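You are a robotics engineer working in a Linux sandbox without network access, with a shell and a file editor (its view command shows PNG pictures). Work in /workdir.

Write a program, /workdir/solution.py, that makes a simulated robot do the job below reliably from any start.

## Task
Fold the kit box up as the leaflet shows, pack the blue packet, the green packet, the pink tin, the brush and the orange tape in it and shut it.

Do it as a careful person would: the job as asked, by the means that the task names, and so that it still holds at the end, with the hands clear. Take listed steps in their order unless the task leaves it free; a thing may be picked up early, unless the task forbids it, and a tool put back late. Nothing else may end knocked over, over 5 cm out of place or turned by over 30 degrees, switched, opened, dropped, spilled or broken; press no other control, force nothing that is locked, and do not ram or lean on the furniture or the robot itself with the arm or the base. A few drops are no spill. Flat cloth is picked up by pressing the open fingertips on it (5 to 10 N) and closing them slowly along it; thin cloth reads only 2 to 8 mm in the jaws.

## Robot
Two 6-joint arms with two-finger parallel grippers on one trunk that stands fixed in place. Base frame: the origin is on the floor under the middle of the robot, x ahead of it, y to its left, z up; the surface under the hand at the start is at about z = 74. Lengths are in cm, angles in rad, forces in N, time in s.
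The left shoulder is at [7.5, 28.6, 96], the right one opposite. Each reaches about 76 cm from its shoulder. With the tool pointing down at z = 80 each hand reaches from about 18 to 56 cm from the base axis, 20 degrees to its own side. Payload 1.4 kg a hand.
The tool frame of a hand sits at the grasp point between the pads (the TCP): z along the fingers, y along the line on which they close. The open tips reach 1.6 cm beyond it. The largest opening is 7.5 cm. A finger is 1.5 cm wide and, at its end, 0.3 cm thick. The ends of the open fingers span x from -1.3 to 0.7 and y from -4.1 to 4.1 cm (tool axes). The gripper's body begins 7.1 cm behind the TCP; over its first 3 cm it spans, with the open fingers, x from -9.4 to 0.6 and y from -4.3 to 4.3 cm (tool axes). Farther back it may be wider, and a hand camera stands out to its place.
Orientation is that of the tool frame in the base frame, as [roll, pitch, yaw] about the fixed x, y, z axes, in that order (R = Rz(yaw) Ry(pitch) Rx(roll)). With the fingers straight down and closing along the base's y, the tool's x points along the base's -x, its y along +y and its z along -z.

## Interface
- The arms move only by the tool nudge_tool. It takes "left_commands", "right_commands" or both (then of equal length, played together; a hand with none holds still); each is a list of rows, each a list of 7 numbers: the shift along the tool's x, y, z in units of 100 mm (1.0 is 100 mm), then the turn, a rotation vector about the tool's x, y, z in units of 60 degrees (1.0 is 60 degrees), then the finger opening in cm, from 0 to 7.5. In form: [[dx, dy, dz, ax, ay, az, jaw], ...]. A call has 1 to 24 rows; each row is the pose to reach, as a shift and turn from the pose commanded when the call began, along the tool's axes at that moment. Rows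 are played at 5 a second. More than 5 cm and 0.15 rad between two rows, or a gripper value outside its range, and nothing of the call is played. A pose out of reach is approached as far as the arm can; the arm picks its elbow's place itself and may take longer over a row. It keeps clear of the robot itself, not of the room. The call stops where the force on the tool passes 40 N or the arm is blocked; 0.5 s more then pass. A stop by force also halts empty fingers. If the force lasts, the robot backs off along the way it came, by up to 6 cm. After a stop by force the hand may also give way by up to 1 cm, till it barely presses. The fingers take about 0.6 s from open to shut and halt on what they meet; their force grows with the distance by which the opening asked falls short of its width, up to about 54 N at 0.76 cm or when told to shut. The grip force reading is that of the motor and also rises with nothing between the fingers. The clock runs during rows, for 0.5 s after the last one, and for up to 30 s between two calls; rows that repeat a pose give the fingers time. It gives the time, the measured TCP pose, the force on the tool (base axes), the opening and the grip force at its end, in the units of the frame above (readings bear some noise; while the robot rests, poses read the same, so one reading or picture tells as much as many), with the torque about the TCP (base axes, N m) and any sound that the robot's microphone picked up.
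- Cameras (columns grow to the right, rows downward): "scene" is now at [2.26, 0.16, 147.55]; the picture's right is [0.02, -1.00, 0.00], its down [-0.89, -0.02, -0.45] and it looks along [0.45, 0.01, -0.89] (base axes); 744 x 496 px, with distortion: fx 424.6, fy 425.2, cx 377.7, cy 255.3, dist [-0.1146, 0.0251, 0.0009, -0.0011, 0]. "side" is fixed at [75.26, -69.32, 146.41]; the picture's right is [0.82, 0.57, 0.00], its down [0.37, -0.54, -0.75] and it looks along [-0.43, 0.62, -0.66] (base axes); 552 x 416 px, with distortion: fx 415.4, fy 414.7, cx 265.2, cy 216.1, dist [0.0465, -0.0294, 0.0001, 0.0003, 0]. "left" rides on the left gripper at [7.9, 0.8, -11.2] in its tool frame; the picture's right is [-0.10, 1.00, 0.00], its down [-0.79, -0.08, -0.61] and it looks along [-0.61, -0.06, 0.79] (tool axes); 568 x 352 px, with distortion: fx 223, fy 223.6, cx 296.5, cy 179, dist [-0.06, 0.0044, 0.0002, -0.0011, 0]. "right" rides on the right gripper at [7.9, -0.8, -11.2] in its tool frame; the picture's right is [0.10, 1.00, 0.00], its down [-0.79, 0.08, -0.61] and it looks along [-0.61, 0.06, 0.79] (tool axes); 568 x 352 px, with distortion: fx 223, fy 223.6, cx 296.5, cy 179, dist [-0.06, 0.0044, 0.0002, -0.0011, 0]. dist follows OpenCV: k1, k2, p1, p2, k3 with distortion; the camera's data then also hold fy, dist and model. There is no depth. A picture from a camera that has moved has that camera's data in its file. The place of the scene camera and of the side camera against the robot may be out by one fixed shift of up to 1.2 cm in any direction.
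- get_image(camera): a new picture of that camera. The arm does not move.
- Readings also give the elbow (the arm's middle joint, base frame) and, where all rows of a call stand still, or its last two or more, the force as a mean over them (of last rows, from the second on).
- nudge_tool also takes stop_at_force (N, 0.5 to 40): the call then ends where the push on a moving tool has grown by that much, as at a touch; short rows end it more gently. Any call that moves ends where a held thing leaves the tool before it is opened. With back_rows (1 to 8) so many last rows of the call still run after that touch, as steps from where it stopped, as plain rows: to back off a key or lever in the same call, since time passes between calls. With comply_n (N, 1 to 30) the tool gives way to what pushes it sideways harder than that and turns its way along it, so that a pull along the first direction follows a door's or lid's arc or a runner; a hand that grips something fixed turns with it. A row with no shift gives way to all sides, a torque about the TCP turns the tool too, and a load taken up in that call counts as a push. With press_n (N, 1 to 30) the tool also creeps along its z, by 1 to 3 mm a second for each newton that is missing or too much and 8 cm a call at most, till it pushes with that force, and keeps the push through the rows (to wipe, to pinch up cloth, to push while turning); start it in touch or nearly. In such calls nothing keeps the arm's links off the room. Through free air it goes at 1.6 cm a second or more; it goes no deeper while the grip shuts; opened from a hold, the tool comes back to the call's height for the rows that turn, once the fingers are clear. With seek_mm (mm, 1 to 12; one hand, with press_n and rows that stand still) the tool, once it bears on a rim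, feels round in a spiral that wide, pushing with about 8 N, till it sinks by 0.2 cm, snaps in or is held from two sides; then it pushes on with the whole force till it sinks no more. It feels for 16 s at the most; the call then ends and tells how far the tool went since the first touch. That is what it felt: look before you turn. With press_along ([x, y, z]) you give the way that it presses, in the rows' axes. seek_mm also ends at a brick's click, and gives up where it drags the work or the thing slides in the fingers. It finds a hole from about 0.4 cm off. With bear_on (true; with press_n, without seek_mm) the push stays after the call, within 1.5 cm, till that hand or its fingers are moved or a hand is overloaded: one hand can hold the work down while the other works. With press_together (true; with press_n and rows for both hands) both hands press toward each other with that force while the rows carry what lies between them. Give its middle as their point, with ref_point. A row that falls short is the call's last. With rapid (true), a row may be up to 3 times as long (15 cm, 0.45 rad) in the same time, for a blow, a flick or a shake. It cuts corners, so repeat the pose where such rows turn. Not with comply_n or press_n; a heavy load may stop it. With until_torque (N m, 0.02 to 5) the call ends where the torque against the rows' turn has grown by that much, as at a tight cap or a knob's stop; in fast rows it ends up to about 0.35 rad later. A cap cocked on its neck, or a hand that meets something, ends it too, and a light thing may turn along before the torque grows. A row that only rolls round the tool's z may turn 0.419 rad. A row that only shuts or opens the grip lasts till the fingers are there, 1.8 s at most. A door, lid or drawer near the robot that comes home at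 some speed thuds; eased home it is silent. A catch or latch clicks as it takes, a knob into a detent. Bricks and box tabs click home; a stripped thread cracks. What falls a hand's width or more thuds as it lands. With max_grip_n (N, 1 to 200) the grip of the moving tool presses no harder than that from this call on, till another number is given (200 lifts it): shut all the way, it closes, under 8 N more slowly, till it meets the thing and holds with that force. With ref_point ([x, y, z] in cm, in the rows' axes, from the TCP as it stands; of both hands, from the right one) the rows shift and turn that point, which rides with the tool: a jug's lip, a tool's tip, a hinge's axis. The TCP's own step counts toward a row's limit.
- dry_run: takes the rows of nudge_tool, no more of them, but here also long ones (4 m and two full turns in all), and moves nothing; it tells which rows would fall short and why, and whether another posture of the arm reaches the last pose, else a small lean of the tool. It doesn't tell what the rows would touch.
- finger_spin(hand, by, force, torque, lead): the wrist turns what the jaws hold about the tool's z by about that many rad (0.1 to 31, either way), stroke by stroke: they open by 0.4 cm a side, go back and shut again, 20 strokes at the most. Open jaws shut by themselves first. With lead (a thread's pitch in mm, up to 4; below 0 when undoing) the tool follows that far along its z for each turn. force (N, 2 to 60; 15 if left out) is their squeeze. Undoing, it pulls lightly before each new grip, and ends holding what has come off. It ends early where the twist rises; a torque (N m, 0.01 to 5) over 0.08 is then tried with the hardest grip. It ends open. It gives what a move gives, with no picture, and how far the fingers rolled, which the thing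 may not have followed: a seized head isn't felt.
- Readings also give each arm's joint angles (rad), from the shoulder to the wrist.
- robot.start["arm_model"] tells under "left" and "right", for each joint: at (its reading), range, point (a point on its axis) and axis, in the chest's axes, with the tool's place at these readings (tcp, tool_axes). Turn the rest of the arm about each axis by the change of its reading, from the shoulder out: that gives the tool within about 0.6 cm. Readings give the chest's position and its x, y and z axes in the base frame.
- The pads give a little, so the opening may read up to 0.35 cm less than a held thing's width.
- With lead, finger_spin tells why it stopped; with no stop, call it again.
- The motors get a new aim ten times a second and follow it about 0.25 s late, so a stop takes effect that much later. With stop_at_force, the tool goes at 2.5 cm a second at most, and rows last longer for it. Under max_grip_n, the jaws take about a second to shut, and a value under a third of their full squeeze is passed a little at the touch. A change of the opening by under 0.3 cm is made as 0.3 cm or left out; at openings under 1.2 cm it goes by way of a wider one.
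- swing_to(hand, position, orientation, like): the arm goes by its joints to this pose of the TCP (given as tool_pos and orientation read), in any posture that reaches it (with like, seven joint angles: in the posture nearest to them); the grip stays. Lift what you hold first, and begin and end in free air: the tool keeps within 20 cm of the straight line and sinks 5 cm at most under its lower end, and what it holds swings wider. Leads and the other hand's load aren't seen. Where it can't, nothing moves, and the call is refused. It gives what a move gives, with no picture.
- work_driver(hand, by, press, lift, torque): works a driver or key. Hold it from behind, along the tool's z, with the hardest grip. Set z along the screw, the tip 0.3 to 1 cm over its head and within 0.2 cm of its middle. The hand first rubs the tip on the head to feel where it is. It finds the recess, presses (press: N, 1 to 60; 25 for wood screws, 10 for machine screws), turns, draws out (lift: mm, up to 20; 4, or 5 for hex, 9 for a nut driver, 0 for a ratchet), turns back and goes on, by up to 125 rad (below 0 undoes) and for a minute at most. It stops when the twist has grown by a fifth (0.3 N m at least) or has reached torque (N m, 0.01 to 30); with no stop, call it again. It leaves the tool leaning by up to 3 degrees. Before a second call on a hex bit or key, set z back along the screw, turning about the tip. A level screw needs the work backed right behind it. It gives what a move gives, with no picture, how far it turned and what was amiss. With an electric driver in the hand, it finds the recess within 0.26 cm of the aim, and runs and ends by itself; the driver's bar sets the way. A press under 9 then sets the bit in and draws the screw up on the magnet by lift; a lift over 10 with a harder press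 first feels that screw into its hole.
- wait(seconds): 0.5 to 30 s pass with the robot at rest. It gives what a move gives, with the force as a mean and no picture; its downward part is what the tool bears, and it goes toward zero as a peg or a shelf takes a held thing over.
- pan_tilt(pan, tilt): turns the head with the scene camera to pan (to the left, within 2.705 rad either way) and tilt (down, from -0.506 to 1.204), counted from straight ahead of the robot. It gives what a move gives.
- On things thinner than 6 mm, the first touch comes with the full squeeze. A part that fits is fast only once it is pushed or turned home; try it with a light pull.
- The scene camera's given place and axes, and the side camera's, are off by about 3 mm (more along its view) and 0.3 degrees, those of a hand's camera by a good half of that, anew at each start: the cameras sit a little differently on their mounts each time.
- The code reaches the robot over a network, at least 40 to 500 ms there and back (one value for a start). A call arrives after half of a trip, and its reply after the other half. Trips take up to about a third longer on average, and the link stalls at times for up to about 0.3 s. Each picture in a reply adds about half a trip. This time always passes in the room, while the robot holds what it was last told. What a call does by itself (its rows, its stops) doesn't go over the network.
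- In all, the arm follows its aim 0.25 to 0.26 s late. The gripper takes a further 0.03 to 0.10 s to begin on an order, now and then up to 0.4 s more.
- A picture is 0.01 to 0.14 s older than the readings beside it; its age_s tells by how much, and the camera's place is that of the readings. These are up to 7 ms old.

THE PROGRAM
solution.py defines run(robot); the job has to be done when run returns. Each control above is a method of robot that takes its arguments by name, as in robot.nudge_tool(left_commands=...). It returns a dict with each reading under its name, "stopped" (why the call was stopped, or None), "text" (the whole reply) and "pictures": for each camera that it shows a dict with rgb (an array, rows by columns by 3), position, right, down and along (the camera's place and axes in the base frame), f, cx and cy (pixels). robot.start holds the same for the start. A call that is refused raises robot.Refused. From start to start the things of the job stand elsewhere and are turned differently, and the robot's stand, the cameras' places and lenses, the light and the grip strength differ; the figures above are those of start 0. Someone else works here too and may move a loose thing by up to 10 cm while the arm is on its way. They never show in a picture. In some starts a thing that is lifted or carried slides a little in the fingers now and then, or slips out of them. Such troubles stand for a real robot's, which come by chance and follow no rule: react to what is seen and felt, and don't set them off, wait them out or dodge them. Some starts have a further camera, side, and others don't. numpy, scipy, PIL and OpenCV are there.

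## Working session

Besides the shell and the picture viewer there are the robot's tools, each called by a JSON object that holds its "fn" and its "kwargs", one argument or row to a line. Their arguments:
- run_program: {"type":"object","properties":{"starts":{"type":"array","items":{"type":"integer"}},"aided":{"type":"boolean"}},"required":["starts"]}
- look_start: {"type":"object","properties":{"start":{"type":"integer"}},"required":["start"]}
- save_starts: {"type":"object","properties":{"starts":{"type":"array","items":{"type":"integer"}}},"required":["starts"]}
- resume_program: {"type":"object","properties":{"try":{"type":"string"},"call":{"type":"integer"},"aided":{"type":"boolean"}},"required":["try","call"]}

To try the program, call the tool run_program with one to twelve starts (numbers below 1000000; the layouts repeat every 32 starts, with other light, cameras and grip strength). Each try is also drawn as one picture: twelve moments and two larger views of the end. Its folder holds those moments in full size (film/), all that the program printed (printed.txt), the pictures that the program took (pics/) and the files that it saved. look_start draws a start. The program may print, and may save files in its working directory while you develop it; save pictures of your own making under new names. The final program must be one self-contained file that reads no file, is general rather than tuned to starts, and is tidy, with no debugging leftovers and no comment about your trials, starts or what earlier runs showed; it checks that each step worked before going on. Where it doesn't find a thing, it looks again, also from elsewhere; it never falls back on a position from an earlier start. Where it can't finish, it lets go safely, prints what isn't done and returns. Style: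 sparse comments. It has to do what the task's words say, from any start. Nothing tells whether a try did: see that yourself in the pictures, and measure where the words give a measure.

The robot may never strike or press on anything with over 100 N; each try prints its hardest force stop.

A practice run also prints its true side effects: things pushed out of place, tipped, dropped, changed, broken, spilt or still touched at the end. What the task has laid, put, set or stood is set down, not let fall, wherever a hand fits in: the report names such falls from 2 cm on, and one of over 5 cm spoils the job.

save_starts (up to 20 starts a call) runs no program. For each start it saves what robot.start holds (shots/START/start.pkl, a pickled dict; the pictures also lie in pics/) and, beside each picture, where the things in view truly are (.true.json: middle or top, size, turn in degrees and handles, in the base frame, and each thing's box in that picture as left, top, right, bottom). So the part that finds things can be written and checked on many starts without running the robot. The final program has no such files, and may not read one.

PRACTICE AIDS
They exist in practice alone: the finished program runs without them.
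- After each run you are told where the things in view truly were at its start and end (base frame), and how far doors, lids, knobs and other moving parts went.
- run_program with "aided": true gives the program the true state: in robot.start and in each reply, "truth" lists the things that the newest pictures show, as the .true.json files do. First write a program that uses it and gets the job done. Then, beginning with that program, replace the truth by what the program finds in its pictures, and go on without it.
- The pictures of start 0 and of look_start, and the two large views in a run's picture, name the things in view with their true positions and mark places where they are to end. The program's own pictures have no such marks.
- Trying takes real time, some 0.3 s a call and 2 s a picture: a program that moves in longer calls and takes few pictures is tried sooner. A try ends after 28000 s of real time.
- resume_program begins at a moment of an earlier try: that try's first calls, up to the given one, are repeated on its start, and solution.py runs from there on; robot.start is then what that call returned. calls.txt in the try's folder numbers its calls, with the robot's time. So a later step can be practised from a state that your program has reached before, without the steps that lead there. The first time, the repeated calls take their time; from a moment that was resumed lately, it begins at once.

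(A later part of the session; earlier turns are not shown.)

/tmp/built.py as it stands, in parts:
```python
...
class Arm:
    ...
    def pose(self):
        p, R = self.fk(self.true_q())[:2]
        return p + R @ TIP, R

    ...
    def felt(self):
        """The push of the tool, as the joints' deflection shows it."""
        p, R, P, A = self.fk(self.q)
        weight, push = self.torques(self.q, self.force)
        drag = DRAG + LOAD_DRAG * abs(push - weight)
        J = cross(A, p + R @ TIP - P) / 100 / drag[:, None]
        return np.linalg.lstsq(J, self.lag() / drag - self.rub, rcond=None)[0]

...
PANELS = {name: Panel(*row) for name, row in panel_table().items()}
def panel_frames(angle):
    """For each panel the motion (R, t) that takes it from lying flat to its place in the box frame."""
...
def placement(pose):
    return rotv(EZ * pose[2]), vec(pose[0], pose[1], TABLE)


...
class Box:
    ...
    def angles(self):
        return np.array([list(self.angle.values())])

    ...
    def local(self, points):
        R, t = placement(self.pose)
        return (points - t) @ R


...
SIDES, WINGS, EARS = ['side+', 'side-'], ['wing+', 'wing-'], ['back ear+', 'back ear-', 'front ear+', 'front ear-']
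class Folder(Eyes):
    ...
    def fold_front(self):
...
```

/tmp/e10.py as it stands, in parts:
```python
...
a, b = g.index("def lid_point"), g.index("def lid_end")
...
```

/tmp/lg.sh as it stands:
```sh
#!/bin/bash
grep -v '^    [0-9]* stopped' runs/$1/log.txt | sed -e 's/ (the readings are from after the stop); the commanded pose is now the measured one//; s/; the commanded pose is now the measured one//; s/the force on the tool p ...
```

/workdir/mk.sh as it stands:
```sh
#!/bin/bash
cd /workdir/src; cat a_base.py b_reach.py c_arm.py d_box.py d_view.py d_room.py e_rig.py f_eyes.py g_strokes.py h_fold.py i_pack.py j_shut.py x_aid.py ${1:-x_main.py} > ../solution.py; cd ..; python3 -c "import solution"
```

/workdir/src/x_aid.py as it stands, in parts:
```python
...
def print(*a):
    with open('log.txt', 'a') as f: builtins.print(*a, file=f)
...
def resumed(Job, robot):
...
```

```bash
cd /workdir; /tmp/lg.sh 074_start6 130| sed -n '/checkpoint flat/,$p' | grep -v '^ File\|^ [~^]' | head -45;  /tmp/lg.sh 074_start0 150| sed -n '/checkpoint front/,$p'
```

```text
checkpoint flat call 175
190 362s pinch r m0.8 inner [42.] [6.2 8.8 5.5 0.1] | [41 -11 -20.] top 5/6 inn 5/5
202 381s pinch r m0.8 inner [42.] [6.1 5.7 5.3 0.1] | [41 -11 -19.] top 11/13 inn 12/12
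214 400s pinch r m0.8 inner [42.] [6 6 5.3 0 ] | [41 -11 -19.] top 20/22 inn 21/22
225 418s slide r m6.5 [40.5 -11.1 -0.3] [36.5 -8.1 -0.2] | [37 -8 -11.] 
236 435s slide r m4.8 [36.6 -8.3 -0.2] [40.6 -5.3 0.2] | [41 -5 12.] 
246 450s slide r m6.3 [40.7 -5.4 0.2] [38.7 -5.4 0.3] | [39 -5 19.] 
261 488s ear l m1.8 back ear+ [150.] 0.23 | [39 -5 20.] [0.3 0.2 -0 ] be+ 75/75
274 513s slide l m2.4 [38.8 -5.4 0.3] [38.8 3.6 0.1] | [39 3 4.] [0.3 0.3 -0.1] 
289 548s ear l m3.3 back ear+ [170.] 0.26 | [39 3 5.] [0.3 0.3 -0.1] be+ 86/86
302 576s slide r m6.4 [38.7 3.5 0.1] [38.7 -2.5 -0.2] | [39 -2 -11.] 
316 609s ear l m2.0 back ear- [170.] 0.2 | [39 -2 -11.] be- 89/89
folding the front ear+: the right arm stopped in row 8 (left hand): 40 N
341 666s review None | [45 4 -71.] [0.3 0 0.5] s+ 70/67 fe+ -8/-10 s- 78/81
351 684s slide l m4.9 [44.8 3.7 -1.2] [36.8 12.7 -1.5] | [37 13 -86.] 
364 710s ear r m1.9 front ear+ [65.] 0.79 | [40 11 -105.] [0.2 0.3 0.3] s+ 85/86 fe+ 5/6
376 733s slide r m5.1 [40.2 10.7 -1.8] [36.2 1.7 -1.5] | [36 1 -89.] 
390 764s ear r m0.3 front ear+ [65.] 0.23 | [36 1 -89.] fe+ 25/25 be- 84/87
399 780s ear r m0.6 front ear+ [65.] 0.2 | [36 1 -89.] 
411 802s slide l m5.5 [36.2 1.4 -1.5] [36.2 7.4 -1.1] | [36 8 -65.] 
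424 828s ear r m1.4 front ear+ [100.] 0.2 | [36 7 -64.] fe+ 49/49
440 866s ear r m1.6 front ear+ [170.] 0.2 | [36 7 -64.] inn 25/21 fe+ 89/89
folding the front ear-: no postures for both hands
450 890s review None | [36 8 -64.] 
461 906s slide l m6.2 [36.3 8 -1.1] [36.3 11 -1 ] | [37 11 -56.] [0.4 0.1 0.2] 
folding the front ear-: no postures for both hands
466 916s review None | [37 11 -56.] [0.3 0.2 0.2] 
477 936s slide l m3.9 [36.5 11.3 -1 ] [36.5 8.3 -1 ] | [37 8 -56.] [0.4 0.1 0.4] 
folding the front ear-: no postures for both hands
483 950s review None | [37 8 -56.] [0.3 0.2 0.4] 
493 968s slide l m2.5 [36.6 8.5 -1 ] [36.6 14.5 -1 ] | [37 15 -55.] [0.4 0.2 -0.3] be+ 81/85
folding the front ear-: no postures for both hands
498 979s review None | [37 15 -55.] [0.3 0.2 -0.3] 
508 996s slide l m4.1 [36.8 14.8 -1 ] [36.8 17.8 -1 ] | [37 18 -55.] [0.5 0.1 0.2] 
folding the front ear-: no postures for both hands
513 1007s review None | [37 18 -55.] [0.4 0.1 0.3] 
523 1023s slide l m6.1 [36.7 17.7 -1 ] [36.7 14.7 -0.8] | [37 15 -47.] s- 82/82
folding the front ear-: no postures for both hands
528 1032s review None | [37 15 -47.] 
Traceback (most recent call last):
<run_path>.Trouble: folding the front ear- is not done
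checkpoint front call 391
404 766s pinch l m0.8 wing+ [42.] [4.1 15.3 3 0.1] | [37 -8 12.] [-0.6 0.2 0.4] top 80~80 s+ 90/89 fe+ 90~90 w+ 12/12 s- 90~89
416 784s pinch l m0.8 wing+ [42.] [4 19.6 3 26.6] | [37 -8 12.] [-0.6 0.3 0.2] w+ 35/35
427 802s roll l m1.2 wing+ [151.] 0.21 | [38 -8 14.] [-0.6 0.3 -0.3] w+ 79/79
439 825s slide r m5.9 [37.6 -7.7 0.2] [39.6 -4.7 -0 ] | [40 -5 -2.] [-0.5 0.3 -0.4] 
folding the wing-: the left arm stopped in row 1 (left hand): 40 N
454 850s review None | [40 -5 -3.] [-0.6 0.2 0.1] 
folding the wing-: the left arm stopped in row 13 (left hand): the held thing left the tool
468 878s review None | [40 -4 -3.] [-0.6 0.2 0.1] w- 11/14
480 898s pinch l m1.4 wing- [42.] [4 19.6 2.4 18.9] | [40 -4 -2.] [-0.6 0.2 -0.3] w- 34/37
491 916s roll l m0.8 wing- [138.] 0.21 | [39 -4 -5.] [-0.6 0.2 0.4] w- 72/72
503 936s pinch l m0.8 flap [42.] [4.4 12.8 3.4 18.1] | [38 -4 -5.] [-0.6 0.1 -0.2] fla 10/21
514 953s roll l m1.4 flap [118.] 0.23 | [39 -4 -4.] [-0.6 0.1 0 ] fla 56/60
checkpoint flaps call 515
528 979s flatten l m3.3 wing+ | [39 -4 -4.] [-0.6 0.1 0.2] fla 51/60 w+ 92/93 be- 84/88
542 1008s flatten l m4.6 wing- | [39 -4 -4.] [-0.5 0.1 0.1] w- 92/92
checkpoint wings call 544
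556 1043s carry r m2.2 blue packet 12 1.12 4.46 4.46 [-5.5 3.9 0.8] | [39 -4 -4.] [-0.7 0.1 -0 ] 
560 1047s packed None blue packet [-5.4 3.8] | [39 -4 -4.] [-0.6 0.1 0 ] 
572 1079s carry r m6.0 green packet 12 1.12 4.05 3.91 [4.6 3.9 0.5] | [39 -4 -4.] [-0.5 0.2 0.1] 
576 1083s packed None green packet [4.8 4.2] | [39 -4 -4.] [-0.5 0.2 0.2] 
586 1106s carry r m6.4 pink tin 12 3.51 4.51 4.51 [3 -2.9 0.6] | [39 -4 -4.] [-0.5 0.2 0.1] 
590 1110s packed None pink tin [3.3 -3 ] | [39 -4 -4.] [-0.6 0.3 0.1] 
601 1137s carry l m6.2 brush 12 0.38 2.94 2.94 [-0.2 3.9 0.7] | [39 -4 -4.] [-0.6 0.2 -0 ] 
605 1141s packed None brush [-0.1 4.1] | [39 -4 -4.] [-0.6 0.1 -0 ] 
617 1172s carry l m0.5 orange tape 24 1.97 4.81 4.81 [-4.1 -3.1 0.8] | [39 -5 -4.] [-0.6 0 0 ] 
621 1176s packed None orange tape [-3.8 -2.8] | [39 -5 -4.] [-0.5 -0 0.2] 
checkpoint pack call 622
639 1212s lifted l m3.3 | [39 -5 -4.] [-0.6 0.2 0.1] bac 14~62 lid 13/4
652 1240s over l m6.7 | [39 -5 -4.] [-0.6 0.2 0.3] sh0.74 bac 87/90 lid 62/59 fla 55/58
658 1251s took r m2.0 | [39 -5 -4.] [-0.6 0.2 -0.5] lid 64/62 be+ 81/90
662 1260s cap l m2.6 3 [0.1 -0.1 0.4] [-6.3 11.3] [-6.4 11.3] | [39 -4 -4.] [-0.6 0.5 -0.5] lid 64/65 fla 54/75
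665 1264s cap l m2.6 4 [0.2 -1 0.1] [-5.8 10.3] [-5.9 10.2] | [39 -4 -4.] [-0.6 0.5 -0.5] fla 54/96
669 1268s cap l m2.6 5 [-0.6 -3 -1 ] [-4.8 9.6] [-5.1 9.3] | [39 -4 -4.] [-0.6 0.5 -0.5] fla 54/118
670 1270s cap l m2.6 6 [-0.6 -3 -1 ] [-5.8 8.2] [-5.5 7.8] | [39 -4 -4.] [-0.5 0.5 -0.5] lid 64/72 fla 54/112
674 1274s cap l m2.6 7 [0 -1.4 -0.5] [-6.2 6.4] [-6 6.6] | [39 -4 -4.] [-0.5 0.6 -0.5] bac 88/88 lid 64/82 fla 54/103
679 1283s shut None | [39 -5 -4.] [-0.6 0.2 0.5] lid 92/94 fla 68/85
checkpoint shut call 680
cpu 95
```

```bash
cd /workdir; grep -H checkpoint runs/074_start*/log.txt | sed 's/runs.074_//; s/.log.txt:checkpoint//' | tr '\n' ';'; cat > /tmp/p2.py <<'EOF'

class Trial(Dev, Job):
    verbose = False

    def tell(self, arm, what=''):
        T = self.robot.angles(); b = Box(self.robot.pose()); b.angle.update(T)
        tip, R = arm.pose(); R0 = placement(self.box.pose)[0]; Rl = R0.T @ R
        y = Rl[:, 1] * np.sign(Rl[1, 1]); p = self.box.local(tip)
        Rp, tp = panel_frames(b.angle)['inner']; loc = ((p + y * arm.width / 2) - tp) @ Rp - PANELS['inner'].crease
        print(self.robot.n, what, 'f/t/i %.0f %.0f %.0f' % (T['front'], T['top'], T['inner']), 's/e %.0f %.0f %.0f %.0f' % tuple(T.get(n, -1) for n in SIDES + EARS[2:]), 'outer', (p - y * arm.width / 2)[1:], 'inner', (p + y * arm.width / 2)[1:], 'r', -loc[1:], 'w %.2f sq %.0f' % (arm.width, arm.squeeze), 'F', (R0.T @ arm.felt())[1:])

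    def move(self, arm, keys, step=2., **options):
        if not self.verbose: return super().move(arm, keys, step, **options)
        for k in keys:
            super().move(arm, [k], step, **options); self.tell(arm)

    def held(self, *a):
        r = super().held(*a)
        self.verbose = self.box.angle['front'] > 30
        return r

    def seat(self, *a):
        raise KeyError


def run(robot):
    job, at = resumed(Trial, robot)
    try: job.fold_front()
    except Exception:
        import traceback; print(traceback.format_exc()[-100:])
EOF
./mk.sh /tmp/p2.py
```

```text
start0 cal call 44;start0 sides call 138;start0 flat call 165;start0 ears call 351;start0 front call 391;start0 flaps call 515;start0 wings call 544;start0 pack call 622;start0 shut call 680;start1 cal call 45;start1 sides call 158;start1 flat call 185;start1 ears call 362;start1 front call 401;start13 cal call 44;start13 sides call 103;start13 flat call 132;start13 ears call 282;start14 cal call 43;start15 cal call 44;start15 sides call 113;start15 flat call 142;start15 ears call 305;start29 cal call 43;start29 sides call 180;start29 flat call 208;start29 ears call 342;start4 cal call 43;start6 cal call 44;start6 sides call 146;start6 flat call 175;
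```

{"fn": "resume_program", "kwargs": {
  "try": "074_start13",
  "call": 282,
  "aided": true
}}

```text
start 13: the program ran to its end; ended at 1012 s after 343 calls; force stops 0; side effects: wj kit is still touched; wj kit front is still touched; wj kit inner is still touched; picture: runs/075_start13/film.png
truly, at the start (base frame, cm): kit box middle [39.8, -2.5, 74.1], turned -17.0 degrees; blue packet middle [61.4, -26.0, 74.9], turned 58.0 degrees; kit box inside top [39.8, -2.3, 74.3], turned -17.0 degrees; green packet middle [34.3, -40.6, 74.9], turned -105.0 degrees; pink tin middle [43.5, -30.0, 74.8], turned 167.0 degrees; brush middle [37.7, 46.2, 74.9], turned 52.0 degrees; orange tape middle [55.7, 41.0, 74.9], turned 147.0 degrees; kit box left back ear middle [31.1, 12.4, 74.1], turned to 0.0 degrees (shut 90.0, open 0.0); kit box left lid wing middle [35.5, 23.2, 74.1], turned to 0.0 degrees (shut 90.0, open 0.0); kit box back wall middle [43.2, 8.7, 74.1], turned to -0.0 degrees (shut 90.0, open 0.0); kit box lid middle [46.6, 19.4, 74.1], turned to 0.0 degrees (shut 90.0, open 0.0); kit box left side middle [27.6, 1.3, 74.1], turned to 0.0 degrees (shut 90.0, open 0.0); kit box lid flap middle [49.8, 29.7, 74.1], turned to 0.0 degrees (shut 90.0, open 0.0); kit box right lid wing middle [57.8, 16.2, 74.1], turned to 0.0 degrees (shut 90.0, open 0.0); kit box right back ear middle [55.4, 4.9, 74.1], turned to 0.0 degrees (shut 90.0, open 0.0); kit box right side middle [51.9, -6.3, 74.1], turned to 0.0 degrees (shut 90.0, open 0.0)
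truly, at the end (base frame, cm): kit box middle [37.7, -2.9, 74.1], turned 2.0 degrees; blue packet middle [61.4, -26.0, 74.9], turned 58.0 degrees; kit box inside top [37.7, -2.7, 74.3], turned 2.0 degrees; green packet middle [34.3, -40.6, 74.9], turned -105.0 degrees; pink tin middle [43.5, -30.0, 74.8], turned 167.0 degrees; brush middle [37.7, 46.2, 74.9], turned 52.0 degrees; orange tape middle [55.7, 41.0, 74.9], turned 147.0 degrees; kit box front wall middle [38.0, -12.0, 76.7], turned to 90.6 degrees (shut 90.0, open 0.0); kit box inner wall middle [38.0, -11.4, 77.1], turned to 122.5 degrees (shut 90.0, open 0.0); kit box wall top middle [38.0, -11.7, 79.4], turned to 56.8 degrees (shut 90.0, open 0.0); kit box back wall middle [37.4, 8.8, 74.2], turned to 0.1 degrees (shut 90.0, open 0.0); kit box left front ear middle [30.6, -11.9, 76.8], turned to 89.9 degrees (shut 90.0, open 0.0); kit box left back ear middle [30.0, 5.9, 76.8], turned to 85.1 degrees (shut 90.0, open 0.0); kit box right front ear middle [45.3, -11.5, 76.8], turned to 89.9 degrees (shut 90.0, open 0.0); kit box right back ear middle [44.9, 6.4, 76.8], turned to 83.7 degrees (shut 90.0, open 0.0); kit box left side middle [27.5, -3.2, 76.7], turned to 87.6 degrees (shut 90.0, open 0.0)
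truly, parts that move: kit box left back ear turns from 90 (shut) to 0 (open) degrees: 0 at the start, -15.9 to 168.1 on the way, 85.1 at the end; kit box left lid wing turns from 90 (shut) to 0 (open) degrees: 0 at the start, 0 to 0.4 on the way, 0.3 at the end; kit box back wall turns from 90 (shut) to 0 (open) degrees: -0 at the start, -1.7 to 2.5 on the way, 0.1 at the end; kit box lid turns from 90 (shut) to 0 (open) degrees: 0 at the start, -0.1 to 1.3 on the way, -0.1 at the end; kit box left side turns from 90 (shut) to 0 (open) degrees: 0 at the start, 0 to 144.9 on the way, 87.6 at the end; kit box lid flap turns from 90 (shut) to 0 (open) degrees: 0 at the start, 0 to 0 on the way, 0 at the end; kit box right lid wing turns from 90 (shut) to 0 (open) degrees: 0 at the start, 0 to 0.3 on the way, 0.2 at the end; kit box right back ear turns from 90 (shut) to 0 (open) degrees: 0 at the start, -41.4 to 158.7 on the way, 83.7 at the end
```

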